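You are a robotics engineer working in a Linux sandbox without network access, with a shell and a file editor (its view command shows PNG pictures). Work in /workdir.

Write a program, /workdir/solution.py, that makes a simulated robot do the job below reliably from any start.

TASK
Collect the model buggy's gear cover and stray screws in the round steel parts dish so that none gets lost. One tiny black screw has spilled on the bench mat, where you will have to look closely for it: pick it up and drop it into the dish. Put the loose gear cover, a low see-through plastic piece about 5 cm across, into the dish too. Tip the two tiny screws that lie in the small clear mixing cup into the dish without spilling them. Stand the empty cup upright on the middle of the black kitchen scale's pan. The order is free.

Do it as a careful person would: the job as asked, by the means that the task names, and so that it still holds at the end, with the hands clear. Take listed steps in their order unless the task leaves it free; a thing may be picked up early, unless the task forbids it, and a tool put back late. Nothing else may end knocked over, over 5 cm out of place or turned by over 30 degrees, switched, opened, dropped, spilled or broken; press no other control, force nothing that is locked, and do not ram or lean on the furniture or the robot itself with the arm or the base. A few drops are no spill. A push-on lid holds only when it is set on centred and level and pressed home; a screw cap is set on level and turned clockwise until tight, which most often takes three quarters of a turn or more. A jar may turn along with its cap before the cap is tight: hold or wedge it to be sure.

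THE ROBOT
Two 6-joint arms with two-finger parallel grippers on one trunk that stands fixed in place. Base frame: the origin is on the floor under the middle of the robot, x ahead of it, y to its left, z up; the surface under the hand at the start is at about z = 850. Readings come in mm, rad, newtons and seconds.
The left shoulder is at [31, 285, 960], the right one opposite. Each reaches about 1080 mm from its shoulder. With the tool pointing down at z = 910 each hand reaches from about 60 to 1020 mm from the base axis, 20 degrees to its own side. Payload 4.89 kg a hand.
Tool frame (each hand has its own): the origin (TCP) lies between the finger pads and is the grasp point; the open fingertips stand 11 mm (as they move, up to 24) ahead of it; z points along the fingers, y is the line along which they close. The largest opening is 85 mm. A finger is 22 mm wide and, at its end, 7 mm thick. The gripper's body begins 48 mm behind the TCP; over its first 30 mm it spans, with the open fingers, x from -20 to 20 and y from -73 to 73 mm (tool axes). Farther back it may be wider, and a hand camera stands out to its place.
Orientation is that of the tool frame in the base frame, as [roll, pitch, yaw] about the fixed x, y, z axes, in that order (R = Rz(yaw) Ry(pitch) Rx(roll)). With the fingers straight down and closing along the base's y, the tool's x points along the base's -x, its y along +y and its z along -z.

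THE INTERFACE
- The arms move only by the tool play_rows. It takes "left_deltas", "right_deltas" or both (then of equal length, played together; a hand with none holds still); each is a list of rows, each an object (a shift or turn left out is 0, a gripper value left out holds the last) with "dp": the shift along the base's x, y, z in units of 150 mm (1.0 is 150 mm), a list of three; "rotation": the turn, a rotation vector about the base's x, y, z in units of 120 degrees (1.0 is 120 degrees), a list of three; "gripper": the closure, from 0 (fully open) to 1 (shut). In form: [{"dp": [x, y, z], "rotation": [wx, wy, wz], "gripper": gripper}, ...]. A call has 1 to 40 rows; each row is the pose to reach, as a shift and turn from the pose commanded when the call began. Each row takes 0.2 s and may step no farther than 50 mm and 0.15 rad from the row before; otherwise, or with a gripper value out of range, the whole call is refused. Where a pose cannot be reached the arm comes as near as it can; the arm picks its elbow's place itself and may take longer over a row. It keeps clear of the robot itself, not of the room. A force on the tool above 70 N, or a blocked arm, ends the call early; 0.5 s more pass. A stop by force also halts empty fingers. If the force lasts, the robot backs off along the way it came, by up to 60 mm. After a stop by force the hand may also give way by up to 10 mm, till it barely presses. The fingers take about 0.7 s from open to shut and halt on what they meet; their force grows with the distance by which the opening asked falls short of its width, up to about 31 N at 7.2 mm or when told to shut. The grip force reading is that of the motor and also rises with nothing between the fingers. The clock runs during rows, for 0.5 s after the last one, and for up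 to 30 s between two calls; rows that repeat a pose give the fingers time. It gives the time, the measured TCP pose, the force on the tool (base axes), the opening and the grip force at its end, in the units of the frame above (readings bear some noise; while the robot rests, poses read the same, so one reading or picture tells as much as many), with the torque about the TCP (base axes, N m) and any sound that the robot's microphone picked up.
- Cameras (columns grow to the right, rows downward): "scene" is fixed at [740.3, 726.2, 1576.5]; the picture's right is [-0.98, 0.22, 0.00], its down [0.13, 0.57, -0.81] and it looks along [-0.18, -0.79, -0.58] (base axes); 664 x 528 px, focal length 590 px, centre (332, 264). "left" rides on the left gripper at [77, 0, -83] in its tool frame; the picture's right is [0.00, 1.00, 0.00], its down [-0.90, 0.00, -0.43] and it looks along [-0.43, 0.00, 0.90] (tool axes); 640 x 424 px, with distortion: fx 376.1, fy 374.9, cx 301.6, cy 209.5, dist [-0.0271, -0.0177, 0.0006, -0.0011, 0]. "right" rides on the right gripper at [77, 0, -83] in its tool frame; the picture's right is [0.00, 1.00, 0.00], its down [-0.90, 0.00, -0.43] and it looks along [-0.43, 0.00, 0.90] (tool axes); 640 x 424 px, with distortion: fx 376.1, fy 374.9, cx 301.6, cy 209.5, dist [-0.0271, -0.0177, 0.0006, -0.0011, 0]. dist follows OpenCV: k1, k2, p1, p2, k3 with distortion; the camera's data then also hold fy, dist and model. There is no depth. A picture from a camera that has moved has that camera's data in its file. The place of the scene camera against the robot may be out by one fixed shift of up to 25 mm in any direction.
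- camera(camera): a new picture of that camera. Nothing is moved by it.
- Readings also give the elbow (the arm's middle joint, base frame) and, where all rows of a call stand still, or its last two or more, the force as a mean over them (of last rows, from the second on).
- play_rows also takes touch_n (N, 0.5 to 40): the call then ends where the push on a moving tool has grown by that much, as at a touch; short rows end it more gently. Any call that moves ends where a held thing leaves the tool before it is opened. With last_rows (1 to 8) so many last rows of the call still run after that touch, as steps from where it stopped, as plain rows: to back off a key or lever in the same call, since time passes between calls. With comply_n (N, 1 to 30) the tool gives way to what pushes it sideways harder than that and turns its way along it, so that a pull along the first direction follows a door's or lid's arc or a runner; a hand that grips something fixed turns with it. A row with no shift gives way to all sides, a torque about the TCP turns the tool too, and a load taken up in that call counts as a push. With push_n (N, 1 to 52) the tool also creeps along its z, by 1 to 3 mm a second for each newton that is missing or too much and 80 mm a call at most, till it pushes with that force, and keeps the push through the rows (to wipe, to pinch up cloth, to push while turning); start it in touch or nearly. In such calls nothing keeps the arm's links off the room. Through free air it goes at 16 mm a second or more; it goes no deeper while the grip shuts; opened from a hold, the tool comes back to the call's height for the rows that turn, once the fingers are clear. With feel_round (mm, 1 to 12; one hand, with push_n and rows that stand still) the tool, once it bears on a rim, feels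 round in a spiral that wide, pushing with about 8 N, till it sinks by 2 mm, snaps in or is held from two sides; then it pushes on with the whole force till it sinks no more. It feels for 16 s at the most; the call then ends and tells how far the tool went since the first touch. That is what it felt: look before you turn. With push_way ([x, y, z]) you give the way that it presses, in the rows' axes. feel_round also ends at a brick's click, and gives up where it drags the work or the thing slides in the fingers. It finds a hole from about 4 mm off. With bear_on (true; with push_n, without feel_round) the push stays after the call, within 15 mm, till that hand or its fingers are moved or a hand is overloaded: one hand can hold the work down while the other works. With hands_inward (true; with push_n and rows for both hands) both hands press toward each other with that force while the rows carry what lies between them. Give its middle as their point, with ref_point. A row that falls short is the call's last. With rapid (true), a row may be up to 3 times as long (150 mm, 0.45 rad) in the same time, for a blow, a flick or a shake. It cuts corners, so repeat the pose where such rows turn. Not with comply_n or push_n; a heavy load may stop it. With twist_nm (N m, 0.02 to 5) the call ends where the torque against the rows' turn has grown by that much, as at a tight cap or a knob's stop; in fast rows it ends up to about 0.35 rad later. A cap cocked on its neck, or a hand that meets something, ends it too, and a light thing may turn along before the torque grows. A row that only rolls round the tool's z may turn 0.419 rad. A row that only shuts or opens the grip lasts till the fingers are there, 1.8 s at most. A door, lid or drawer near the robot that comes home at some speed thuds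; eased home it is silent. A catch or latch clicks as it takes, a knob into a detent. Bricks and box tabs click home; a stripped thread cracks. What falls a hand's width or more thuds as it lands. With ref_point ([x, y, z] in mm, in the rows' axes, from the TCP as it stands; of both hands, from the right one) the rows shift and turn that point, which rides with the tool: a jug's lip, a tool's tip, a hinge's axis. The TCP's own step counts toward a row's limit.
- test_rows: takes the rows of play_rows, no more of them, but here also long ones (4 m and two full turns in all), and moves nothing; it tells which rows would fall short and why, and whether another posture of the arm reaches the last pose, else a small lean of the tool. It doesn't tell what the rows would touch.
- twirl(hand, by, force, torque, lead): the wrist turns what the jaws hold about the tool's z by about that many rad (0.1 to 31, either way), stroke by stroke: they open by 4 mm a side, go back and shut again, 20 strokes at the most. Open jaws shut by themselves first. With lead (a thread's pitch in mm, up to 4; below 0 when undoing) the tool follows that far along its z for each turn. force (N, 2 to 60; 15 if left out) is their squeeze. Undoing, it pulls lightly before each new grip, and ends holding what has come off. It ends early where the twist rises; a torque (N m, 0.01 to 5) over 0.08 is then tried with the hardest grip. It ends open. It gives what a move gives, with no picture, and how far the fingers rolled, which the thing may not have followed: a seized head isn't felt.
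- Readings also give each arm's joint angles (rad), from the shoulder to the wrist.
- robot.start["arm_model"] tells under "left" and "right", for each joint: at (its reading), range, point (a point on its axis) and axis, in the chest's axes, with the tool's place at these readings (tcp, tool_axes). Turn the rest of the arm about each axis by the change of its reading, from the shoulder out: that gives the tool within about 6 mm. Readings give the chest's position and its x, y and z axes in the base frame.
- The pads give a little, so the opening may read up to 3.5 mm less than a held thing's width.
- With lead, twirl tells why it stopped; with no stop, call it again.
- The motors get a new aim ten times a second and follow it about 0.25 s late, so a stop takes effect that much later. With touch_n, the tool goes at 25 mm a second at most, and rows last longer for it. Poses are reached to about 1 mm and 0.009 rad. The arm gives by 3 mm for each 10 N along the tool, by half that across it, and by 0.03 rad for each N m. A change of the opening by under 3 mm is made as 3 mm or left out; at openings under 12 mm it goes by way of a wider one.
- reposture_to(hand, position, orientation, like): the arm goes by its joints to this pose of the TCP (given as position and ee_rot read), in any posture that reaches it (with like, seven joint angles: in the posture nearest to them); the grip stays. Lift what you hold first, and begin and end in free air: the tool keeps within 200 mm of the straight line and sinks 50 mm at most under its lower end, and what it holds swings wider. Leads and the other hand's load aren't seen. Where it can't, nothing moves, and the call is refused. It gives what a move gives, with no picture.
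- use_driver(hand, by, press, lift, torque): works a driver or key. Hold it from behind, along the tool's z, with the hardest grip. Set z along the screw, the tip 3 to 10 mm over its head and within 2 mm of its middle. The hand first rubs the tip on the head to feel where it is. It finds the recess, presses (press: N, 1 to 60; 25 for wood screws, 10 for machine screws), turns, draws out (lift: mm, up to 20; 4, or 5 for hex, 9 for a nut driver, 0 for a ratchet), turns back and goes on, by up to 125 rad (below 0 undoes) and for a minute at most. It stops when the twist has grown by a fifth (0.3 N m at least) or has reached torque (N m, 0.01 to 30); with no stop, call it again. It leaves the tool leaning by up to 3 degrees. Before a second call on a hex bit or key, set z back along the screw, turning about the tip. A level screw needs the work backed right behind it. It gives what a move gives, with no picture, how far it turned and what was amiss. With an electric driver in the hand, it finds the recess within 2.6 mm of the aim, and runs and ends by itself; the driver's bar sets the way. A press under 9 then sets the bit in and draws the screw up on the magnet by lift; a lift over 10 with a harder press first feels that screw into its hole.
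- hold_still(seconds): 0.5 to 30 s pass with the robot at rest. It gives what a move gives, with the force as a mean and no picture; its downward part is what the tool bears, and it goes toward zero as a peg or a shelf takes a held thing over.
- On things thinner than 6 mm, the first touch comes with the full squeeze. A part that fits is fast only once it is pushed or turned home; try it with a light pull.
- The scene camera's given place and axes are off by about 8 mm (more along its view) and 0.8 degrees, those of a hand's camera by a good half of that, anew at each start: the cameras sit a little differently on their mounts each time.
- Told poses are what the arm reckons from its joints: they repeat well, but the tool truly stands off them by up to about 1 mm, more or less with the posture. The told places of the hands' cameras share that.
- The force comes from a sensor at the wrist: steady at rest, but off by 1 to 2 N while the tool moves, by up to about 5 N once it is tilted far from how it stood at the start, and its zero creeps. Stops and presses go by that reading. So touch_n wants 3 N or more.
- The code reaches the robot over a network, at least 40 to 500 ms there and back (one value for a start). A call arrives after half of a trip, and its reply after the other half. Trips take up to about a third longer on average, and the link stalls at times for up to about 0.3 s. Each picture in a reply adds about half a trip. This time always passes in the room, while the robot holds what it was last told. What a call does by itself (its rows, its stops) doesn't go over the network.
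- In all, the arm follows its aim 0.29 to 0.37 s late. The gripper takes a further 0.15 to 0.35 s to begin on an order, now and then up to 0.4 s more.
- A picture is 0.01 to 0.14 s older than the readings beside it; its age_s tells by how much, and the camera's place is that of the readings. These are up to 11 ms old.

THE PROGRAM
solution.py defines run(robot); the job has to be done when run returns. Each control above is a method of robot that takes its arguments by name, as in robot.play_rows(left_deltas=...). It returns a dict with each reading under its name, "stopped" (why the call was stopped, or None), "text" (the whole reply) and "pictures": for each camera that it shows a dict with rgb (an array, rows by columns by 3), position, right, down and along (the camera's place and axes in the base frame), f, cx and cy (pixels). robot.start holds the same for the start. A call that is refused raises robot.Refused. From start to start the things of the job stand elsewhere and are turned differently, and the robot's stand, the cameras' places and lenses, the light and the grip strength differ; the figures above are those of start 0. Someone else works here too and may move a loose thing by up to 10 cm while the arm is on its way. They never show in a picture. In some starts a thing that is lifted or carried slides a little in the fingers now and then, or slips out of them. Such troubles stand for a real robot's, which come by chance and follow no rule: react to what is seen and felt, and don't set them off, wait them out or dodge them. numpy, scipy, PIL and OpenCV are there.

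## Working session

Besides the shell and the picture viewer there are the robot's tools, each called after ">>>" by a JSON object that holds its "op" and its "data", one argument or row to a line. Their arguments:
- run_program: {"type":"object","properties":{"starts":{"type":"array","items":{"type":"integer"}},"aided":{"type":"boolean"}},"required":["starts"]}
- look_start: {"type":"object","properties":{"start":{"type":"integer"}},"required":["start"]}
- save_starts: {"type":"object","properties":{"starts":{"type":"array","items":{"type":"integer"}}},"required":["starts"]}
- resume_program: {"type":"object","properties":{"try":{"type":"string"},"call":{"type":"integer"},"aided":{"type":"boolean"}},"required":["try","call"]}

Start 0 reads:
time_s: 0.0
left_position: [428.6, 203.6, 1264.7]
left_ee_rot: [-3.141, 0.0, 3.141]
left_contact_force: [0.0, 0.0, 0.0]
left_moment: [0.0, 0.0, 0.0]
left_grip_width: 85.2
left_grip_force: 0.0
left_joint angles: [0.213, -0.154, 0.0, 1.395, 1.241, 1.571, 0.211]
left_elbow: [-5.1, 427.0, 1380.0]
right_position: [431.0, -197.1, 1273.5]
right_ee_rot: [-3.142, 0.0, 3.141]
right_contact_force: [0.0, 0.0, 0.0]
right_moment: [0.0, 0.0, 0.0]
right_grip_width: 85.2
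right_grip_force: 0.0
right_joint angles: [0.225, -0.134, 0.0, 1.356, 1.222, 1.571, 0.225]
right_elbow: [3.0, -426.2, 1380.9]
chest position: [-0.1, 0.0, 960.2]
chest axes: [[1.0, -0.0002, 0.0], [0.0002, 1.0, 0.0], [0.0, 0.0, 1.0]]
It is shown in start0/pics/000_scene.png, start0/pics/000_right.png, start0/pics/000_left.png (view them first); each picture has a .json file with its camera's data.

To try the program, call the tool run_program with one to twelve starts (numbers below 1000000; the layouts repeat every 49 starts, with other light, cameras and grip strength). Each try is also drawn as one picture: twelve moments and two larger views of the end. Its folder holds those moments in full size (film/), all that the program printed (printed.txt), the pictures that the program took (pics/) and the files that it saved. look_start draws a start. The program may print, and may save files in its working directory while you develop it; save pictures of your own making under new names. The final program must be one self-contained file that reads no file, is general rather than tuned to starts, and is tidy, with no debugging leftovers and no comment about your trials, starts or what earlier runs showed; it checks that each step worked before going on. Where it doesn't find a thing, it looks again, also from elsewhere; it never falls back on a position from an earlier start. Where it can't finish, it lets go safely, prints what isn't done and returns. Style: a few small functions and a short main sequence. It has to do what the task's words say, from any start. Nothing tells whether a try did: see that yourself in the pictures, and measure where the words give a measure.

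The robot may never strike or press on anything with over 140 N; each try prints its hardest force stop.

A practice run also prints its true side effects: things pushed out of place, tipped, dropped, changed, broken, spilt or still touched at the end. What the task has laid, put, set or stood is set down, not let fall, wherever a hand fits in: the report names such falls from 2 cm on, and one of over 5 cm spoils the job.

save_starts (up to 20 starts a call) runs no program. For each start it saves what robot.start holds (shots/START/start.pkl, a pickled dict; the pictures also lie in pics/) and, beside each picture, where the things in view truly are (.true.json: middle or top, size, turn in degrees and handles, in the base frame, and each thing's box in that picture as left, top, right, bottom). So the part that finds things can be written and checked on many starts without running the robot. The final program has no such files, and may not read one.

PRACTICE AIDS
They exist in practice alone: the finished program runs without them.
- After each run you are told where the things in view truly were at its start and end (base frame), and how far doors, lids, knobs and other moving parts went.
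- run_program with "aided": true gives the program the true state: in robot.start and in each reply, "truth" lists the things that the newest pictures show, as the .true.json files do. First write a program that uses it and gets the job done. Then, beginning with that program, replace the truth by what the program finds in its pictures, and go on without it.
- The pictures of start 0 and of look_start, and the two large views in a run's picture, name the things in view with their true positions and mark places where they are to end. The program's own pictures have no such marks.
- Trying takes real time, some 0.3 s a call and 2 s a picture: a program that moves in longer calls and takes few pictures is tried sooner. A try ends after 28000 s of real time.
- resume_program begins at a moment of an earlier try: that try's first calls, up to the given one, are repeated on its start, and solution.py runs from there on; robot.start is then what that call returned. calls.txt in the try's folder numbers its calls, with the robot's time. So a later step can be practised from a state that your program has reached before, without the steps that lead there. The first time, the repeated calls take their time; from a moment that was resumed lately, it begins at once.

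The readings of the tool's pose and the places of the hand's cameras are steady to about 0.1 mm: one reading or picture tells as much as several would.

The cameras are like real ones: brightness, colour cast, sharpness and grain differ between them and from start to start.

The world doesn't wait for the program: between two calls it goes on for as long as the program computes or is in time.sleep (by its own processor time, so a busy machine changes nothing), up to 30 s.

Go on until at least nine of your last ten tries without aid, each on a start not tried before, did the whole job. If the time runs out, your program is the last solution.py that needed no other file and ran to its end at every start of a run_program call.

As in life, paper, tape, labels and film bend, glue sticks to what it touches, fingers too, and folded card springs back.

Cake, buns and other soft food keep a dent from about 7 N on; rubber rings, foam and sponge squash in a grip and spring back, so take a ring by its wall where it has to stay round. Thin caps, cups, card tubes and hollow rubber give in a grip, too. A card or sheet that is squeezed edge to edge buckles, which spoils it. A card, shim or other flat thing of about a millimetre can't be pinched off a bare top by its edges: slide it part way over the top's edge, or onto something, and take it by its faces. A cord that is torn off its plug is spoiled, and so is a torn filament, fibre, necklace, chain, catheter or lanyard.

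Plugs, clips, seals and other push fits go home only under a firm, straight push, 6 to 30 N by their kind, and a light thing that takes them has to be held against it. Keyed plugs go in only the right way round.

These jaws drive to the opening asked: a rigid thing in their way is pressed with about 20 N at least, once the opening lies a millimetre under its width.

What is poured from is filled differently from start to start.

```bash
cd /workdir; ls -laR . | head -50; for f in start0/pics/*.json; do echo $f; cat $f; echo; done; nproc; free -g; python3 -V; pip list 2>/dev/null
```

```text
.:
total 16
drwxr-xr-x  4 agent agent 4096 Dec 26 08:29 .
drwxr-xr-x 22 root  root  4096 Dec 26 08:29 ..
drwxr-xr-x  2 agent agent 4096 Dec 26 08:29 pics
drwxr-xr-x  3 agent agent 4096 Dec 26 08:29 start0

./pics:
total 8
drwxr-xr-x 2 agent agent 4096 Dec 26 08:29 .
drwxr-xr-x 4 agent agent 4096 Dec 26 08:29 ..

./start0:
total 12
drwxr-xr-x 3 agent agent 4096 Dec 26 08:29 .
drwxr-xr-x 4 agent agent 4096 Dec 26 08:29 ..
drwxr-xr-x 2 agent agent 4096 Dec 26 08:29 pics

./start0/pics:
total 1800
drwxr-xr-x 2 agent agent   4096 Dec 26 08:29 .
drwxr-xr-x 3 agent agent   4096 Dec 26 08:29 ..
-rw-r--r-- 1 agent agent    273 Jan  1  1970 000_left.json
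-rw-r--r-- 1 agent agent 534860 Jan  1  1970 000_left.png
-rw-r--r-- 1 agent agent    275 Jan  1  1970 000_right.json
-rw-r--r-- 1 agent agent 598164 Jan  1  1970 000_right.png
-rw-r--r-- 1 agent agent    194 Jan  1  1970 000_scene.json
-rw-r--r-- 1 agent agent 681707 Jan  1  1970 000_scene.png
start0/pics/000_left.json
{"position": [352.4, 204.2, 1347.4], "right": [-0.0004, 1.0, 0.0006], "down": [0.9032, 0.0001, 0.4293], "along": [0.4293, 0.0007, -0.9032], "f": 376.1, "cx": 301.6, "cy": 209.5, "fy": 374.9, "dist": [-0.0271, -0.0177, 0.0006, -0.0011, 0], "model": "radial", "age_s": 0.052}
start0/pics/000_right.json
{"position": [354.2, -198.2, 1355.8], "right": [-0.0006, 1.0, 0.0015], "down": [0.9027, -0.0001, 0.4303], "along": [0.4303, 0.0016, -0.9027], "f": 376.1, "cx": 301.6, "cy": 209.5, "fy": 374.9, "dist": [-0.0271, -0.0177, 0.0006, -0.0011, 0], "model": "radial", "age_s": 0.053}
start0/pics/000_scene.json
{"position": [740.3, 726.2, 1576.5], "right": [-0.9752, 0.2212, 0.0], "down": [0.1286, 0.5667, -0.8138], "along": [-0.18, -0.7937, -0.5811], "f": 590.0, "cx": 332.0, "cy": 264.0, "age_s": 0.091}
2
               total        used        free      shared  buff/cache   available
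Mem:               3           0           3           0           0           3
Swap:              0           0           0
Python 3.13.15
```

View /workdir/start0/pics/000_scene.png

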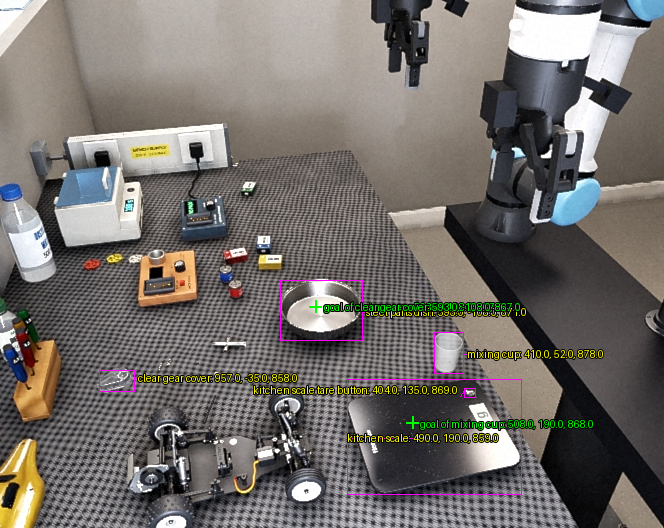

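View /workdir/start0/pics/000_right.png

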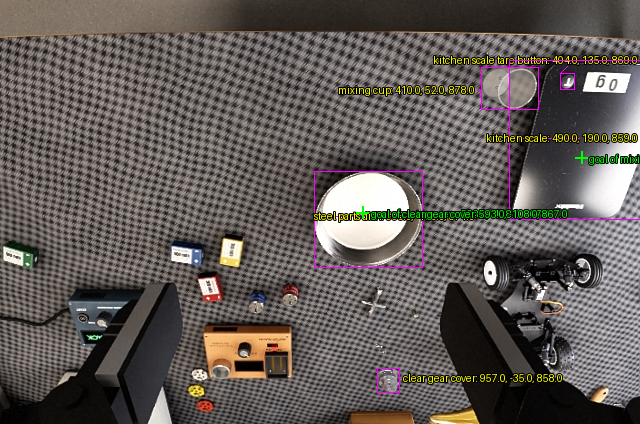

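View /workdir/start0/pics/000_left.png

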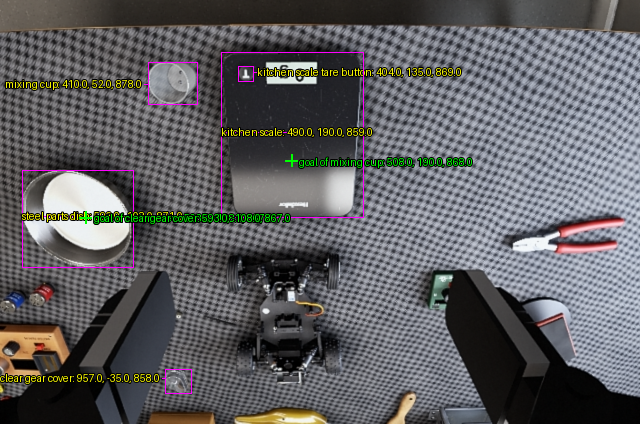

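>>> {"op": "save_starts", "data": {
  "starts": [0,1,2,3,4,5,6,7,8,9,10,11,12,13,14,15,16,17,18,19]
}}

```text
shots/0: start.pkl, pics/000_scene.true.json, pics/000_right.true.json, pics/000_left.true.json
shots/1: start.pkl, pics/000_scene.true.json, pics/000_right.true.json, pics/000_left.true.json
shots/2: start.pkl, pics/000_scene.true.json, pics/000_right.true.json, pics/000_left.true.json
shots/3: start.pkl, pics/000_scene.true.json, pics/000_right.true.json, pics/000_left.true.json
shots/4: start.pkl, pics/000_scene.true.json, pics/000_right.true.json, pics/000_left.true.json
shots/5: start.pkl, pics/000_scene.true.json, pics/000_right.true.json, pics/000_left.true.json
shots/6: start.pkl, pics/000_scene.true.json, pics/000_right.true.json, pics/000_left.true.json
shots/7: start.pkl, pics/000_scene.true.json, pics/000_right.true.json, pics/000_left.true.json
shots/8: start.pkl, pics/000_scene.true.json, pics/000_right.true.json, pics/000_left.true.json
shots/9: start.pkl, pics/000_scene.true.json, pics/000_right.true.json, pics/000_left.true.json
shots/10: start.pkl, pics/000_scene.true.json, pics/000_right.true.json, pics/000_left.true.json
shots/11: start.pkl, pics/000_scene.true.json, pics/000_right.true.json, pics/000_left.true.json
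shots/12: start.pkl, pics/000_scene.true.json, pics/000_right.true.json, pics/000_left.true.json
shots/13: start.pkl, pics/000_scene.true.json, pics/000_right.true.json, pics/000_left.true.json
shots/14: start.pkl, pics/000_scene.true.json, pics/000_right.true.json, pics/000_left.true.json
shots/15: start.pkl, pics/000_scene.true.json, pics/000_right.true.json, pics/000_left.true.json
shots/16: start.pkl, pics/000_scene.true.json, pics/000_right.true.json, pics/000_left.true.json
shots/17: start.pkl, pics/000_scene.true.json, pics/000_right.true.json, pics/000_left.true.json
shots/18: start.pkl, pics/000_scene.true.json, pics/000_right.true.json, pics/000_left.true.json
shots/19: start.pkl, pics/000_scene.true.json, pics/000_right.true.json, pics/000_left.true.json
```

```bash
cd /workdir; python3 -c "
import cv2, scipy, numpy, PIL; print(cv2.__version__, scipy.__version__, numpy.__version__, PIL.__version__)"; python3 -c "import matplotlib; print(matplotlib.__version__)"; python3 -c "import sklearn"; python3 -c "import torch"; which gcc g++ cc
```

```text
4.12.0 1.16.1 2.3.5 12.3.0Traceback (most recent call last):
  File "<string>", line 1, in <module>
    import matplotlib; print(matplotlib.__version__)
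    ^^^^^^^^^^^^^^^^^
ModuleNotFoundError: No module named 'matplotlib'
Traceback (most recent call last):
  File "<string>", line 1, in <module>
    import sklearn
ModuleNotFoundError: No module named 'sklearn'
Traceback (most recent call last):
  File "<string>", line 1, in <module>
    import torch
ModuleNotFoundError: No module named 'torch'
which: no gcc in (/usr/local/sbin:/usr/local/bin:/usr/sbin:/usr/bin:/sbin:/bin)
which: no g++ in (/usr/local/sbin:/usr/local/bin:/usr/sbin:/usr/bin:/sbin:/bin)
which: no cc in (/usr/local/sbin:/usr/local/bin:/usr/sbin:/usr/bin:/sbin:/bin)
```

```bash
cd /workdir; ls -R shots/0; for f in shots/0/pics/*.true.json; do echo $f; cat $f; echo; done; python3 -c "
import pickle
d=pickle.load(open('shots/0/start.pkl','rb'))
for k,v in d.items():
    if k=='pictures':
        for c,p in v.items(): print(c,{a:(b if a!='rgb' else (b.shape,b.dtype)) for a,b in p.items()})
    else: print(k,repr(v)[:3000])
"
```

```text
shots/0:
pics
start.pkl

shots/0/pics:
000_left.json
000_left.png
000_left.true.json
000_right.json
000_right.png
000_right.true.json
000_scene.json
000_scene.png
000_scene.true.json
shots/0/pics/000_left.true.json
{"time_s": 0.0, "things": [{"name": "steel parts dish", "centre": [593.0, -108.0, 871.0], "size": [150.0, 146.0, 42.0], "yaw": -27.0, "tilt": 0, "foot_top_z": [850.0, 892.0], "box": [22, 170, 133, 267]}, {"name": "clear gear cover", "centre": [957.0, -35.0, 858.0], "size": [54.0, 46.0, 17.0], "yaw": -21.0, "tilt": 0, "foot_top_z": [850.0, 867.0], "box": [165, 369, 191, 393]}, {"name": "mixing cup", "centre": [410.0, 52.0, 878.0], "size": [46.0, 45.0, 55.0], "yaw": 170.0, "tilt": 0, "foot_top_z": [850.0, 905.0], "box": [148, 62, 197, 104]}, {"name": "kitchen scale pan", "top": [508.0, 190.0, 868.0], "size": [146.0,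 140.0], "yaw": -90.0}, {"name": "kitchen scale tare button", "centre": [404.0, 135.0, 869.0], "handles": [[404.0, 135.0, 871.0]], "moves": "slides", "axis": [0.0, 0.0, -1.0], "now": -0.0, "shut_open": [0.0, 2.0], "box": [238, 66, 253, 81]}, {"name": "kitchen scale", "centre": [490.0, 190.0, 859.0], "size": [170.0, 220.0, 18.0], "yaw": -90.0, "tilt": 0, "foot_top_z": [850.0, 868.0], "box": [221, 52, 363, 217]}]}
shots/0/pics/000_right.true.json
{"time_s": 0.0, "things": [{"name": "steel parts dish", "centre": [593.0, -108.0, 871.0], "size": [150.0, 146.0, 42.0], "yaw": -27.0, "tilt": 0, "foot_top_z": [850.0, 892.0], "box": [314, 171, 422, 267]}, {"name": "clear gear cover", "centre": [957.0, -35.0, 858.0], "size": [54.0, 46.0, 17.0], "yaw": -21.0, "tilt": 0, "foot_top_z": [850.0, 867.0], "box": [377, 368, 399, 392]}, {"name": "mixing cup", "centre": [410.0, 52.0, 878.0], "size": [46.0, 45.0, 55.0], "yaw": 170.0, "tilt": 0, "foot_top_z": [850.0, 905.0], "box": [481, 67, 538, 109]}, {"name": "kitchen scale pan", "top": [508.0, 190.0, 868.0], "size": [146.0, 140.0], "yaw": -90.0}, {"name": "kitchen scale tare button", "centre": [404.0, 135.0, 869.0], "handles": [[404.0, 135.0, 871.0]], "moves": "slides", "axis": [0.0, 0.0, -1.0], "now": -0.0, "shut_open": [0.0, 2.0], "box": [560, 73, 574, 89]}, {"name": "kitchen scale", "centre": [490.0, 190.0, 859.0], "size": [170.0, 220.0, 18.0], "yaw": -90.0, "tilt": 0, "foot_top_z": [850.0, 868.0], "box": [509, 60, 650, 219]}]}
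shots/0/pics/000_scene.true.json
{"time_s": 0.0, "things": [{"name": "steel parts dish", "centre": [593.0, -108.0, 871.0], "size": [150.0, 146.0, 42.0], "yaw": -27.0, "tilt": 0, "foot_top_z": [850.0, 892.0], "box": [280, 280, 362, 340]}, {"name": "clear gear cover", "centre": [957.0, -35.0, 858.0], "size": [54.0, 46.0, 17.0], "yaw": -21.0, "tilt": 0, "foot_top_z": [850.0, 867.0], "box": [99, 370, 134, 391]}, {"name": "mixing cup", "centre": [410.0, 52.0, 878.0], "size": [46.0, 45.0, 55.0], "yaw": 170.0, "tilt": 0, "foot_top_z": [850.0, 905.0], "box": [434, 332, 463, 373]}, {"name": "kitchen scale pan", "top": [508.0, 190.0, 868.0], "size": [146.0, 140.0], "yaw": -90.0}, {"name": "kitchen scale tare button", "centre": [404.0, 135.0, 869.0], "handles": [[404.0, 135.0, 871.0]], "moves": "slides", "axis": [0.0, 0.0, -1.0], "now": -0.0, "shut_open": [0.0, 2.0], "box": [464, 388, 475, 397]}, {"name": "kitchen scale", "centre": [490.0, 190.0, 859.0], "size": [170.0, 220.0, 18.0], "yaw": -90.0, "tilt": 0, "foot_top_z": [850.0, 868.0], "box": [347, 379, 521, 494]}]}
stopped None
text 'time_s: 0.0\nleft_position: [428.6, 203.6, 1264.7]\nleft_ee_rot: [-3.141, 0.0, 3.141]\nleft_contact_force: [0.0, 0.0, 0.0]\nleft_moment: [0.0, 0.0, 0.0]\nleft_grip_width: 85.2\nleft_grip_force: 0.0\nleft_joint angles: [0.213, -0.154, 0.0, 1.395, 1.241, 1.571, 0.211]\nleft_elbow: [-5.1, 427.0, 1380.0]\nright_position: [431.0, -197.1, 1273.5]\nright_ee_rot: [-3.142, 0.0, 3.141]\nright_contact_force: [0.0, 0.0, 0.0]\nright_moment: [0.0, 0.0, 0.0]\nright_grip_width: 85.2\nright_grip_force: 0.0\nright_joint angles: [0.225, -0.134, 0.0, 1.356, 1.222, 1.571, 0.225]\nright_elbow: [3.0, -426.2, 1380.9]\nchest position: [-0.1, 0.0, 960.2]\nchest axes: [[1.0, -0.0002, 0.0], [0.0002, 1.0, 0.0], [0.0, 0.0, 1.0]]'
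time_s 0.0
left_position [428.6, 203.6, 1264.7]
left_ee_rot [-3.141, 0.0, 3.141]
left_contact_force [0.0, 0.0, 0.0]
left_moment [0.0, 0.0, 0.0]
left_grip_width 85.2
left_grip_force 0.0
left_joint angles [0.213, -0.154, 0.0, 1.395, 1.241, 1.571, 0.211]
left_elbow [-5.1, 427.0, 1380.0]
right_position [431.0, -197.1, 1273.5]
right_ee_rot [-3.142, 0.0, 3.141]
right_contact_force [0.0, 0.0, 0.0]
right_moment [0.0, 0.0, 0.0]
right_grip_width 85.2
right_grip_force 0.0
right_joint angles [0.225, -0.134, 0.0, 1.356, 1.222, 1.571, 0.225]
right_elbow [3.0, -426.2, 1380.9]
chest position [-0.1, 0.0, 960.2]
chest axes [[1.0, -0.0002, 0.0], [0.0002, 1.0, 0.0], [0.0, 0.0, 1.0]]
scene {'position': array([ 740.3,  726.2, 1576.5]), 'right': array([-0.9752,  0.2212,  0.    ]), 'down': array([ 0.1286,  0.5667, -0.8138]), 'along': array([-0.18  , -0.7937, -0.5811]), 'f': 590.0, 'cx': 332.0, 'cy': 264.0, 'age_s': 0.091, 'rgb': ((528, 664, 3), dtype('uint8'))}
right {'position': array([ 354.2, -198.2, 1355.8]), 'right': array([-6.0e-04,  1.0e+00,  1.5e-03]), 'down': array([ 9.027e-01, -1.000e-04,  4.303e-01]), 'along': array([ 0.4303,  0.0016, -0.9027]), 'f': 376.1, 'cx': 301.6, 'cy': 209.5, 'fy': 374.9, 'dist': array([-0.0271, -0.0177,  0.0006, -0.0011,  0.    ]), 'model': 'radial', 'age_s': 0.053, 'rgb': ((424, 640, 3), dtype('uint8'))}
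left {'position': array([ 352.4,  204.2, 1347.4]), 'right': array([-4.e-04,  1.e+00,  6.e-04]), 'down': array([9.032e-01, 1.000e-04, 4.293e-01]), 'along': array([ 4.293e-01,  7.000e-04, -9.032e-01]), 'f': 376.1, 'cx': 301.6, 'cy': 209.5, 'fy': 374.9, 'dist': array([-0.0271, -0.0177,  0.0006, -0.0011,  0.    ]), 'model': 'radial', 'age_s': 0.052, 'rgb': ((424, 640, 3), dtype('uint8'))}
arm_model {'left': {'at': [0.21206, -0.15359, 0.0, 1.39522, 1.24128, 1.5708, 0.21206], 'range': [[-2.96706, 2.96706], [-1.65806, 1.95477], [0.0, 0.0], [0.03491, 2.86234], [-1.15192, 4.76475], [-2.96706, 2.96706], [-3.05433, 3.05433]], 'point': [[60.0, 420.0, 0.0], [30.9, 285.1, 0.0], [30.9, 285.1, 0.0], [-5.0, 426.8, 420.0], [357.6, 348.7, 546.7], [330.9, 224.6, 546.7], [428.6, 203.5, 446.7]], 'axis': [[0.0, 0.0, -1.0], [0.2105, 0.9776, 0.0], [0.0, 0.0, 0.0], [0.2105, 0.9776, 0.0], [-0.2105, -0.9776, 0.0], [0.9776, -0.2105, -0.0004], [0.0004, -0.0001, 1.0]], 'slides': [False, False, False, False, False, False, False], 'tcp': [428.6, 203.5, 304.6], 'tool_axes': [[-1.0, 0.0001, 0.0004], [0.0001, 1.0, 0.0001], [-0.0004, 0.0001, -1.0]]}, 'right': {'at': [0.2255, -0.13474, 0.0, 1.3563, 1.2226, 1.5701, 0.22515], 'range': [[-2.96706, 2.96706], [-1.65806, 1.95477], [0.0, 0.0], [0.03491, 2.86234], [-1.15192, 4.76475], [-2.96706, 2.96706], [-3.05433, 3.05433]], 'point': [[60.0, -420.0, 0.0], [29.2, -285.5, 0.0], [29.2, -285.5, 0.0], [2.8, -425.9, 421.1], [361.8, -343.6, 555.3], [333.4, -219.8, 555.3], [431.0, -197.4, 455.4]], 'axis': [[0.0, 0.0, 1.0], [-0.2235, 0.9747, 0.0], [0.0, 0.0, 0.0], [-0.2235, 0.9747, 0.0], [0.2235, -0.9747, 0.0], [-0.9747, -0.2235, -0.0009], [0.0007, 0.0009, -1.0]], 'slides': [False, False, False, False, False, False, False], 'tcp': [431.1, -197.3, 313.3], 'tool_axes': [[-1.0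, -0.0002, -0.0007], [-0.0002, 1.0, 0.0009], [0.0007, 0.0009, -1.0]]}}
```

```bash
cd /workdir; mkdir -p dev; cat > dev/mont.py <<'E'
import sys, cv2, numpy as np
def mont(files, cols, scale=1.0, out='/workdir/dev/m.png', labels=None):
    ims=[]
    for i,f in enumerate(files):
        im=cv2.imread(f) if isinstance(f,str) else f.copy()
        if im.ndim==2: im=cv2.cvtColor(im,cv2.COLOR_GRAY2BGR)
        if scale!=1: im=cv2.resize(im,None,fx=scale,fy=scale,interpolation=cv2.INTER_AREA if scale<1 else cv2.INTER_CUBIC)
        l=labels[i] if labels else (f[-34:] if isinstance(f,str) else '')
        cv2.putText(im,str(l),(3,14),0,0.45,(0,255,255),1)
        ims.append(im)
    h=max(i.shape[0] for i in ims); w=max(i.shape[1] for i in ims)
    rows=(len(ims)+cols-1)//cols
    M=np.zeros((rows*h,cols*w,3),np.uint8)
    for k,im in enumerate(ims):
        M[(k//cols)*h:(k//cols)*h+im.shape[0],(k%cols)*w:(k%cols)*w+im.shape[1]]=im
    cv2.imwrite(out,M)
if __name__=='__main__':
    mont(sys.argv[4:],int(sys.argv[2]),float(sys.argv[3]),sys.argv[1])
E
python3 dev/mont.py dev/m.png 3 1 shots/{1,2,3,4,5,6}/pics/000_scene.png
python3 - <<'E'
import json,glob,pickle
for s in range(20):
    T={}
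    for c in ['scene','left','right']:
        for t in json.load(open(f'/workdir/shots/{s}/pics/000_{c}.true.json'))['things']:
            T[t['name']]=t
    d=pickle.load(open(f'/workdir/shots/{s}/start.pkl','rb'))
    print(s, d['left_position'], d['right_position'], d['pictures']['scene']['position'], d['pictures']['left']['f'])
    for n,t in T.items(): print('    ',n,t.get('centre',t.get('top')),t.get('size'),t.get('yaw'),t.get('foot_top_z'))
E
```

```text
0 [428.6, 203.6, 1264.7] [431.0, -197.1, 1273.5] [ 740.3  726.2 1576.5] 376.1
     steel parts dish [593.0, -108.0, 871.0] [150.0, 146.0, 42.0] -27.0 [850.0, 892.0]
     clear gear cover [957.0, -35.0, 858.0] [54.0, 46.0, 17.0] -21.0 [850.0, 867.0]
     mixing cup [410.0, 52.0, 878.0] [46.0, 45.0, 55.0] 170.0 [850.0, 905.0]
     kitchen scale pan [508.0, 190.0, 868.0] [146.0, 140.0] -90.0 None
     kitchen scale tare button [404.0, 135.0, 869.0] None None None
     kitchen scale [490.0, 190.0, 859.0] [170.0, 220.0, 18.0] -90.0 [850.0, 868.0]
1 [450.1, 149.4, 1215.9] [440.5, -175.2, 1246.2] [ 651.2  557.8 1756.2] 376.1
     steel parts dish [441.0, -257.0, 871.0] [150.0, 146.0, 42.0] -23.0 [850.0, 892.0]
     clear gear cover [949.0, -1.0, 858.0] [54.0, 46.0, 17.0] -74.0 [850.0, 867.0]
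     mixing cup [501.0, -21.0, 878.0] [46.0, 45.0, 55.0] -40.0 [850.0, 905.0]
     kitchen scale pan [458.0, 290.0, 868.0] [146.0, 140.0] -90.0 None
     kitchen scale tare button [354.0, 235.0, 869.0] None None None
     kitchen scale [440.0, 290.0, 859.0] [170.0, 220.0, 18.0] -90.0 [850.0, 868.0]
     ribbed front wheel [640.0, 200.0, 877.0] [55.0, 55.0, 16.0] 0.0 [850.0, 905.0]
     front suspension arm [636.0, 314.0, 875.0] None None None
     tie rod [652.0, 318.0, 877.0] None None None
     steering rack [653.0, 276.0, 870.0] None None None
     drag link [679.0, 257.0, 879.0] None None None
     steering bellcrank [664.0, 286.0, 872.0] None None None
     battery pack [610.0, -210.0, 858.0] [30.0, 48.0, 17.0] -102.0 [850.0, 867.0]
2 [473.2, 301.7, 1266.1] [454.2, -137.0, 1233.7] [ 548.9  797.1 1552.4] 376.1
     steel parts dish [461.0, -41.0, 871.0] [150.0, 146.0, 42.0] 178.0 [850.0, 892.0]
     clear gear cover [984.0, 34.0, 858.0] [54.0, 46.0, 17.0] 101.0 [850.0, 867.0]
     mixing cup [555.0, 84.0, 878.0] [46.0, 45.0, 55.0] 45.0 [850.0, 905.0]
     kitchen scale pan [508.0, 240.0, 868.0] [146.0, 140.0] -90.0 None
     kitchen scale [490.0, 240.0, 859.0] [170.0, 220.0, 18.0] -90.0 [850.0, 868.0]
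     kitchen scale tare button [404.0, 185.0, 869.0] None None None
     ribbed front wheel [688.0, 298.0, 877.0] [55.0, 55.0, 16.0] -3.0 [850.0, 905.0]
     steering knuckle [688.0, 291.0, 877.0] None None None
     battery pack [660.0, -260.0, 858.0] [30.0, 48.0, 17.0] -102.0 [850.0, 867.0]
     front suspension arm [686.0, 264.0, 875.0] None None None
3 [429.1, 202.6, 1237.2] [519.2, -211.5, 1206.0] [ 798.9 -674.2 1428.4] 376.1
     steel parts dish [570.0, -195.0, 871.0] [150.0, 146.0, 42.0] -74.0 [850.0, 892.0]
     clear gear cover [785.0, 60.0, 858.0] [54.0, 46.0, 17.0] -132.0 [850.0, 867.0]
     mixing cup [692.0, 32.0, 878.0] [46.0, 45.0, 55.0] 54.0 [850.0, 905.0]
     kitchen scale pan [608.0, 240.0, 868.0] [146.0, 140.0] -90.0 None
     kitchen scale tare button [504.0, 185.0, 869.0] None None None
     kitchen scale [590.0, 240.0, 859.0] [170.0, 220.0, 18.0] -90.0 [850.0, 868.0]
     battery pack [765.0, -330.0, 858.0] [30.0, 48.0, 17.0] -10.0 [850.0, 867.0]
4 [373.9, 104.4, 1280.5] [507.5, -345.9, 1241.4] [  17.2  782.3 1626.7] 376.1
     steel parts dish [543.0, -310.0, 871.0] [150.0, 146.0, 42.0] 27.0 [850.0, 892.0]
     clear gear cover [892.0, -145.0, 858.0] [54.0, 46.0, 17.0] 111.0 [850.0, 867.0]
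     mixing cup [550.0, 5.0, 878.0] [46.0, 45.0, 55.0] 87.0 [850.0, 905.0]
     kitchen scale pan [558.0, 190.0, 868.0] [146.0, 140.0] -90.0 None
     kitchen scale tare button [454.0, 135.0, 869.0] None None None
     battery pack [715.0, -380.0, 858.0] [30.0, 48.0, 17.0] -10.0 [850.0, 867.0]
5 [375.3, 97.2, 1246.2] [496.2, -260.2, 1244.3] [ 593.5 -817.3 1930.1] 376.1
     steel parts dish [534.0, -238.0, 871.0] [150.0, 146.0, 42.0] 118.0 [850.0, 892.0]
     clear gear cover [933.0, -147.0, 858.0] [54.0, 46.0, 17.0] -60.0 [850.0, 867.0]
     mixing cup [627.0, 11.0, 878.0] [46.0, 45.0, 55.0] 167.0 [850.0, 905.0]
     kitchen scale pan [558.0, 190.0, 868.0] [146.0, 140.0] -90.0 None
     kitchen scale tare button [454.0, 135.0, 869.0] None None None
     kitchen scale [540.0, 190.0, 859.0] [170.0, 220.0, 18.0] -90.0 [850.0, 868.0]
     battery pack [710.0, -310.0, 858.0] [30.0, 48.0, 17.0] -102.0 [850.0, 867.0]
6 [378.8, 83.2, 1282.4] [416.4, -226.7, 1275.4] [ 839.3 -989.9 1695.2] 376.1
     steel parts dish [534.0, -260.0, 871.0] [150.0, 146.0, 42.0] 158.0 [850.0, 892.0]
     clear gear cover [752.0, -207.0, 858.0] [54.0, 46.0, 17.0] -141.0 [850.0, 867.0]
     mixing cup [490.0, -33.0, 878.0] [46.0, 45.0, 55.0] -69.0 [850.0, 905.0]
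     kitchen scale pan [558.0, 140.0, 868.0] [146.0, 140.0] -90.0 None
     kitchen scale tare button [454.0, 85.0, 869.0] None None None
7 [360.9, 141.2, 1273.7] [438.3, -181.8, 1244.9] [  384.2 -1106.5  2173.1] 376.1
     steel parts dish [525.0, -194.0, 871.0] [150.0, 146.0, 42.0] -41.0 [850.0, 892.0]
     clear gear cover [956.0, -9.0, 858.0] [54.0, 46.0, 17.0] -30.0 [850.0, 867.0]
     mixing cup [569.0, 6.0, 878.0] [46.0, 45.0, 55.0] -29.0 [850.0, 905.0]
     kitchen scale pan [558.0, 190.0, 868.0] [146.0, 140.0] -90.0 None
     kitchen scale tare button [454.0, 135.0, 869.0] None None None
8 [511.2, 229.7, 1205.2] [494.3, -265.0, 1185.0] [ 709.9 -705.9 1425.2] 376.1
     steel parts dish [646.0, -195.0, 871.0] [150.0, 146.0, 42.0] -172.0 [850.0, 892.0]
     clear gear cover [1002.0, 22.0, 858.0] [54.0, 46.0, 17.0] 53.0 [850.0, 867.0]
     mixing cup [691.0, 35.0, 878.0] [46.0, 45.0, 55.0] -95.0 [850.0, 905.0]
     kitchen scale pan [608.0, 190.0, 868.0] [146.0, 140.0] -90.0 None
     kitchen scale tare button [504.0, 135.0, 869.0] None None None
     kitchen scale [590.0, 190.0, 859.0] [170.0, 220.0, 18.0] -90.0 [850.0, 868.0]
     battery pack [765.0, -380.0, 858.0] [30.0, 48.0, 17.0] -10.0 [850.0, 867.0]
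     ribbed front wheel [790.0, 100.0, 877.0] [55.0, 55.0, 16.0] 0.0 [850.0, 905.0]
     front suspension arm [788.0, 137.0, 875.0] None None None
     steering knuckle [790.0, 109.0, 877.0] None None None
9 [514.3, 222.3, 1185.8] [499.5, -255.0, 1229.0] [ 840.6 -967.  1848.6] 376.1
     steel parts dish [434.0, -242.0, 871.0] [150.0, 146.0, 42.0] -108.0 [850.0, 892.0]
     clear gear cover [982.0, 200.0, 858.0] [54.0, 46.0, 17.0] -91.0 [850.0, 867.0]
     mixing cup [463.0, 39.0, 878.0] [46.0, 45.0, 55.0] -125.0 [850.0, 905.0]
     kitchen scale pan [508.0, 190.0, 868.0] [146.0, 140.0] -90.0 None
     kitchen scale [490.0, 190.0, 859.0] [170.0, 220.0, 18.0] -90.0 [850.0, 868.0]
     kitchen scale tare button [404.0, 135.0, 869.0] None None None
     ribbed front wheel [690.0, 100.0, 877.0] [55.0, 55.0, 16.0] 0.0 [850.0, 905.0]
     front suspension arm [688.0, 137.0, 875.0] None None None
     tie rod [705.0, 132.0, 877.0] None None None
     steering knuckle [690.0, 109.0, 877.0] None None None
     steering bellcrank [715.0, 166.0, 872.0] None None None
     drag link [729.0, 157.0, 879.0] None None None
10 [464.8, 98.2, 1211.6] [425.4, -364.8, 1278.9] [ 841.1 -739.8 1662.9] 376.1
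     steel parts dish [562.0, -425.0, 871.0] [150.0, 146.0, 42.0] 138.0 [850.0, 892.0]
     clear gear cover [945.0, -161.0, 858.0] [54.0, 46.0, 17.0] 163.0 [850.0, 867.0]
     mixing cup [499.0, -44.0, 878.0] [46.0, 45.0, 55.0] 44.0 [850.0, 905.0]
     kitchen scale pan [558.0, 190.0, 868.0] [146.0, 140.0] -90.0 None
     kitchen scale tare button [454.0, 135.0, 869.0] None None None
     kitchen scale [540.0, 190.0, 859.0] [170.0, 220.0, 18.0] -90.0 [850.0, 868.0]
     ribbed front wheel [740.0, 100.0, 877.0] [55.0, 55.0, 16.0] 0.0 [850.0, 905.0]
     front suspension arm [736.0, 214.0, 875.0] None None None
11 [373.5, 107.3, 1247.3] [481.2, -287.5, 1210.8] [ 663.5  992.5 1632.6] 376.1
     steel parts dish [497.0, -229.0, 871.0] [150.0, 146.0, 42.0] -41.0 [850.0, 892.0]
     clear gear cover [816.0, 110.0, 858.0] [54.0, 46.0, 17.0] 180.0 [850.0, 867.0]
     mixing cup [534.0, -47.0, 878.0] [46.0, 45.0, 55.0] 12.0 [850.0, 905.0]
     kitchen scale pan [558.0, 240.0, 868.0] [146.0, 140.0] -90.0 None
     kitchen scale tare button [454.0, 185.0, 869.0] None None None
     battery pack [715.0, -330.0, 858.0] [30.0, 48.0, 17.0] -10.0 [850.0, 867.0]
     kitchen scale [540.0, 240.0, 859.0] [170.0, 220.0, 18.0] -90.0 [850.0, 868.0]
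12 [443.1, 169.9, 1220.6] [550.1, -233.6, 1197.1] [ 613.6  730.5 1453.1] 376.1
     steel parts dish [646.0, -71.0, 871.0] [150.0, 146.0, 42.0] -166.0 [850.0, 892.0]
     clear gear cover [701.0, 95.0, 858.0] [54.0, 46.0, 17.0] 25.0 [850.0, 867.0]
     mixing cup [427.0, 3.0, 878.0] [46.0, 45.0, 55.0] -157.0 [850.0, 905.0]
     kitchen scale pan [558.0, 240.0, 868.0] [146.0, 140.0] -90.0 None
     kitchen scale tare button [454.0, 185.0, 869.0] None None None
     battery pack [780.0, -300.0, 858.0] [30.0, 48.0, 17.0] -82.0 [850.0, 867.0]
     kitchen scale [540.0, 240.0, 859.0] [170.0, 220.0, 18.0] -90.0 [850.0, 868.0]
     brushed motor [805.0, -225.0, 866.0] [24.0, 24.0, 33.0] -90.0 [850.0, 883.0]
13 [371.0, 113.3, 1243.5] [462.1, -317.4, 1262.9] [ 890.6  432.7 1562.7] 376.1
     steel parts dish [528.0, -293.0, 871.0] [150.0, 146.0, 42.0] 107.0 [850.0, 892.0]
     clear gear cover [693.0, -1.0, 858.0] [54.0, 46.0, 17.0] -6.0 [850.0, 867.0]
     mixing cup [515.0, -153.0, 878.0] [46.0, 45.0, 55.0] 171.0 [850.0, 905.0]
     kitchen scale pan [558.0, 140.0, 868.0] [146.0, 140.0] -90.0 None
     kitchen scale tare button [454.0, 85.0, 869.0] None None None
     kitchen scale [540.0, 140.0, 859.0] [170.0, 220.0, 18.0] -90.0 [850.0, 868.0]
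14 [527.3, 190.2, 1196.1] [410.6, -237.0, 1271.9] [ 743.8 -567.3 1744.7] 376.1
     steel parts dish [484.0, -207.0, 871.0] [150.0, 146.0, 42.0] -93.0 [850.0, 892.0]
     clear gear cover [968.0, -110.0, 858.0] [54.0, 46.0, 17.0] 136.0 [850.0, 867.0]
     mixing cup [415.0, -19.0, 878.0] [46.0, 45.0, 55.0] 145.0 [850.0, 905.0]
     kitchen scale pan [508.0, 190.0, 868.0] [146.0, 140.0] -90.0 None
     kitchen scale [490.0, 190.0, 859.0] [170.0, 220.0, 18.0] -90.0 [850.0, 868.0]
     kitchen scale tare button [404.0, 135.0, 869.0] None None None
     front suspension arm [688.0, 137.0, 875.0] None None None
     steering knuckle [690.0, 109.0, 877.0] None None None
     ribbed front wheel [690.0, 100.0, 877.0] [55.0, 55.0, 16.0] 0.0 [850.0, 905.0]
     tie rod [705.0, 132.0, 877.0] None None None
     steering bellcrank [715.0, 166.0, 872.0] None None None
15 [516.1, 219.2, 1212.6] [428.5, -202.4, 1271.7] [  725.8 -1007.2  1703.6] 376.1
     steel parts dish [427.0, -169.0, 871.0] [150.0, 146.0, 42.0] 75.0 [850.0, 892.0]
     clear gear cover [951.0, -62.0, 858.0] [54.0, 46.0, 17.0] -110.0 [850.0, 867.0]
     mixing cup [468.0, 145.0, 878.0] [46.0, 45.0, 55.0] 38.0 [850.0, 905.0]
     kitchen scale pan [458.0, 290.0, 868.0] [146.0, 140.0] -90.0 None
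     steering knuckle [640.0, 209.0, 877.0] None None None
     ribbed front wheel [638.0, 348.0, 877.0] [55.0, 55.0, 16.0] -3.0 [850.0, 905.0]
     front suspension arm [636.0, 314.0, 875.0] None None None
     tie rod [652.0, 318.0, 877.0] None None None
     kitchen scale [440.0, 290.0, 859.0] [170.0, 220.0, 18.0] -90.0 [850.0, 868.0]
     drag link [679.0, 257.0, 879.0] None None None
     steering bellcrank [664.0, 286.0, 872.0] None None None
     kitchen scale tare button [354.0, 235.0, 869.0] None None None
16 [448.4, 155.8, 1246.3] [458.0, -323.8, 1239.6] [ 862.6 -627.4 1603.2] 376.1
     steel parts dish [459.0, -340.0, 871.0] [150.0, 146.0, 42.0] 158.0 [850.0, 892.0]
     clear gear cover [904.0, -115.0, 858.0] [54.0, 46.0, 17.0] -171.0 [850.0, 867.0]
     mixing cup [398.0, 38.0, 878.0] [46.0, 45.0, 55.0] -18.0 [850.0, 905.0]
     kitchen scale pan [508.0, 240.0, 868.0] [146.0, 140.0] -90.0 None
     kitchen scale tare button [404.0, 185.0, 869.0] None None None
     kitchen scale [490.0, 240.0, 859.0] [170.0, 220.0, 18.0] -90.0 [850.0, 868.0]
     battery pack [660.0, -260.0, 858.0] [30.0, 48.0, 17.0] -102.0 [850.0, 867.0]
     ribbed front wheel [690.0, 150.0, 877.0] [55.0, 55.0, 16.0] 0.0 [850.0, 905.0]
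     front suspension arm [688.0, 187.0, 875.0] None None None
17 [446.6, 159.5, 1246.0] [429.6, -200.4, 1265.5] [ 663.1 -450.  1700.1] 376.1
     steel parts dish [565.0, -93.0, 871.0] [150.0, 146.0, 42.0] -90.0 [850.0, 892.0]
     clear gear cover [980.0, 49.0, 858.0] [54.0, 46.0, 17.0] 104.0 [850.0, 867.0]
     mixing cup [555.0, 74.0, 878.0] [46.0, 45.0, 55.0] 151.0 [850.0, 905.0]
     kitchen scale pan [558.0, 240.0, 868.0] [146.0, 140.0] -90.0 None
     kitchen scale tare button [454.0, 185.0, 869.0] None None None
     kitchen scale [540.0, 240.0, 859.0] [170.0, 220.0, 18.0] -90.0 [850.0, 868.0]
18 [466.9, 81.2, 1179.0] [463.7, -314.7, 1233.8] [  966.5 -1364.1  1957. ] 376.1
     steel parts dish [474.0, -311.0, 871.0] [150.0, 146.0, 42.0] 39.0 [850.0, 892.0]
     clear gear cover [989.0, -96.0, 858.0] [54.0, 46.0, 17.0] 158.0 [850.0, 867.0]
     mixing cup [449.0, -63.0, 878.0] [46.0, 45.0, 55.0] 44.0 [850.0, 905.0]
     kitchen scale pan [558.0, 190.0, 868.0] [146.0, 140.0] -90.0 None
     kitchen scale tare button [454.0, 135.0, 869.0] None None None
     kitchen scale [540.0, 190.0, 859.0] [170.0, 220.0, 18.0] -90.0 [850.0, 868.0]
     ribbed front wheel [738.0, 248.0, 877.0] [55.0, 55.0, 16.0] -3.0 [850.0, 905.0]
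     front suspension arm [736.0, 214.0, 875.0] None None None
     steering bellcrank [765.0, 166.0, 872.0] None None None
     steering knuckle [738.0, 242.0, 877.0] None None None
     drag link [778.0, 158.0, 879.0] None None None
     battery pack [710.0, -310.0, 858.0] [30.0, 48.0, 17.0] -102.0 [850.0, 867.0]
19 [508.4, 236.4, 1219.4] [510.9, -230.0, 1225.3] [ 825.5 -612.1 1434.2] 376.1
     steel parts dish [454.0, -168.0, 871.0] [150.0, 146.0, 42.0] 12.0 [850.0, 892.0]
     clear gear cover [699.0, 64.0, 858.0] [54.0, 46.0, 17.0] -71.0 [850.0, 867.0]
     mixing cup [460.0, 86.0, 878.0] [46.0, 45.0, 55.0] -61.0 [850.0, 905.0]
     kitchen scale pan [508.0, 240.0, 868.0] [146.0, 140.0] -90.0 None
     kitchen scale [490.0, 240.0, 859.0] [170.0, 220.0, 18.0] -90.0 [850.0, 868.0]
     kitchen scale tare button [404.0, 185.0, 869.0] None None None
     front suspension arm [688.0, 187.0, 875.0] None None None
     ribbed front wheel [690.0, 150.0, 877.0] [55.0, 55.0, 16.0] 0.0 [850.0, 905.0]
     tie rod [705.0, 182.0, 877.0] None None None
     steering knuckle [690.0, 159.0, 877.0] None None None
     battery pack [660.0, -260.0, 858.0] [30.0, 48.0, 17.0] -102.0 [850.0, 867.0]
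     steering bellcrank [715.0, 216.0, 872.0] None None None
```

View /workdir/dev/m.png

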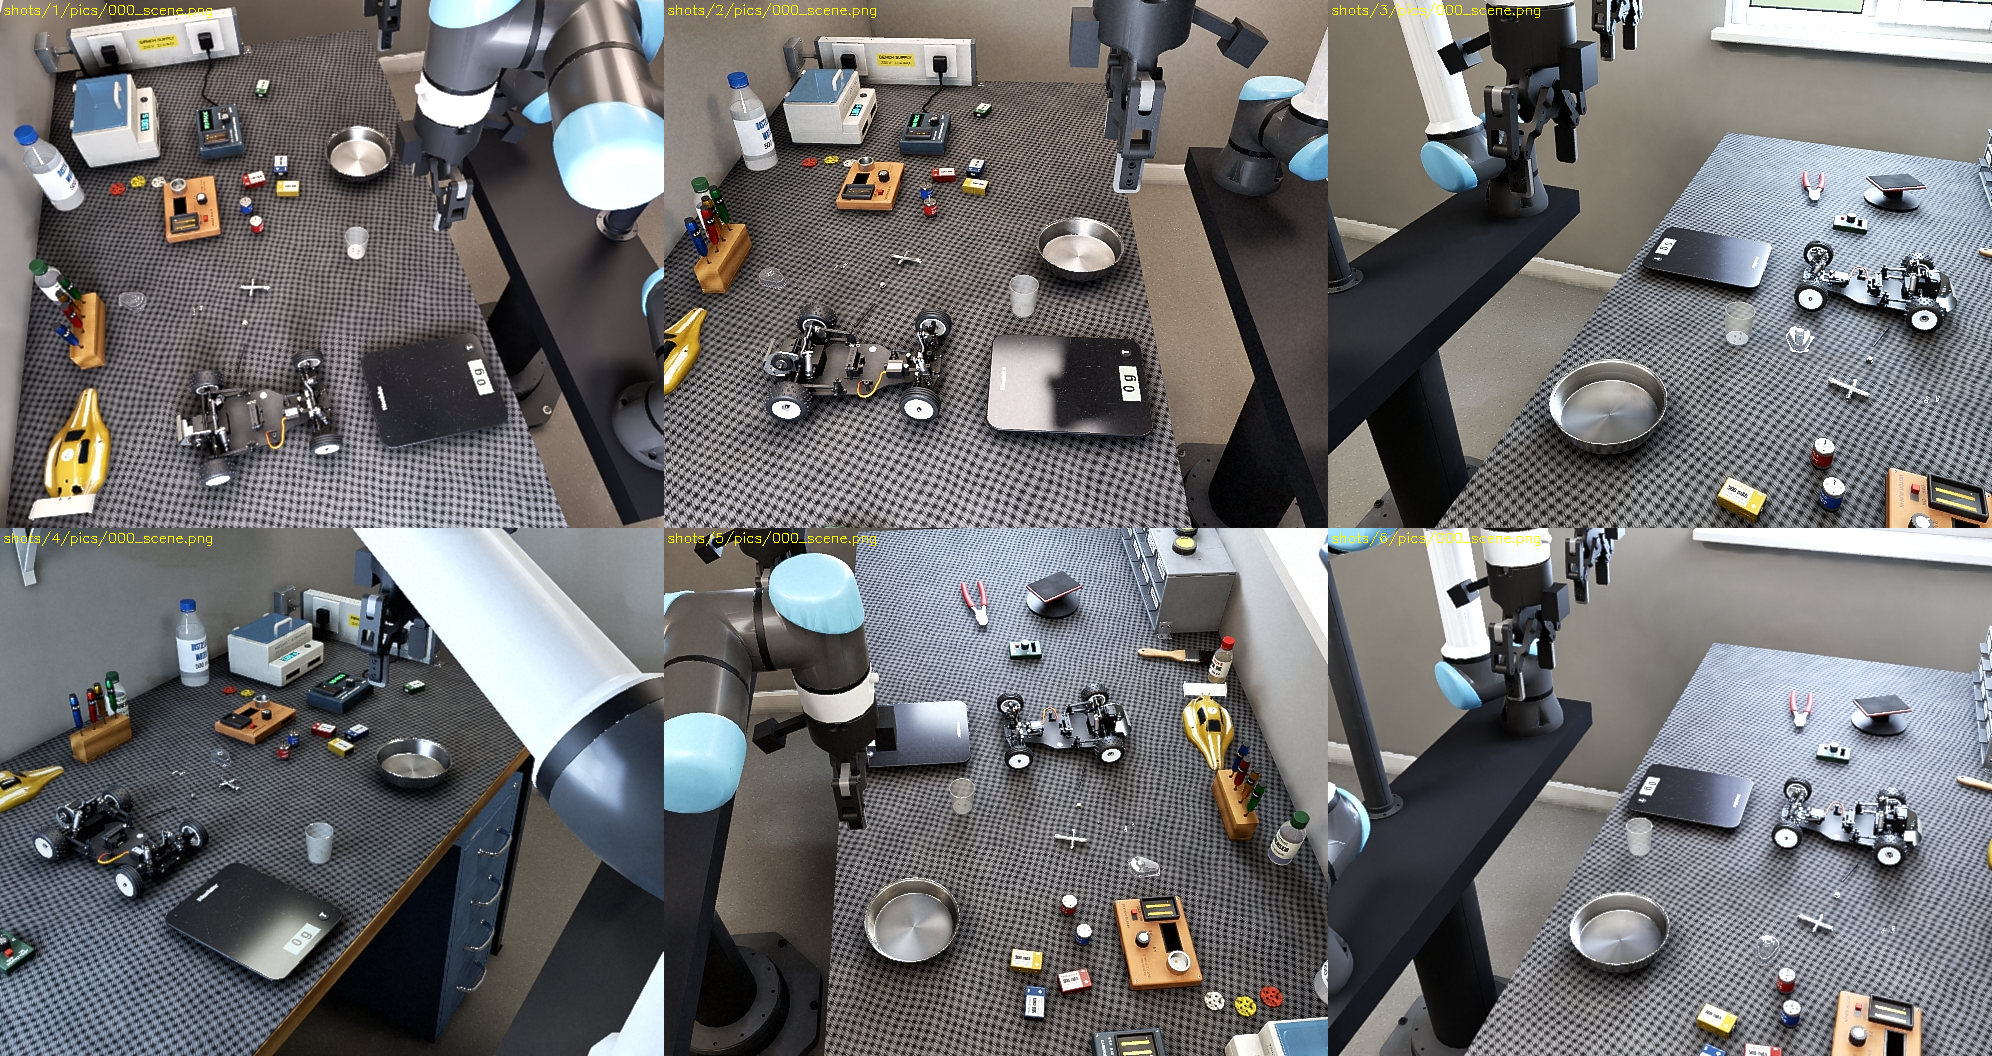

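```bash
cd /workdir; python3 dev/mont.py dev/m.png 3 1 shots/{1,2,3}/pics/000_right.png shots/{1,2,3}/pics/000_left.png shots/{4,8,12}/pics/000_right.png shots/{4,8,12}/pics/000_left.png
```

```text
(no output)
```

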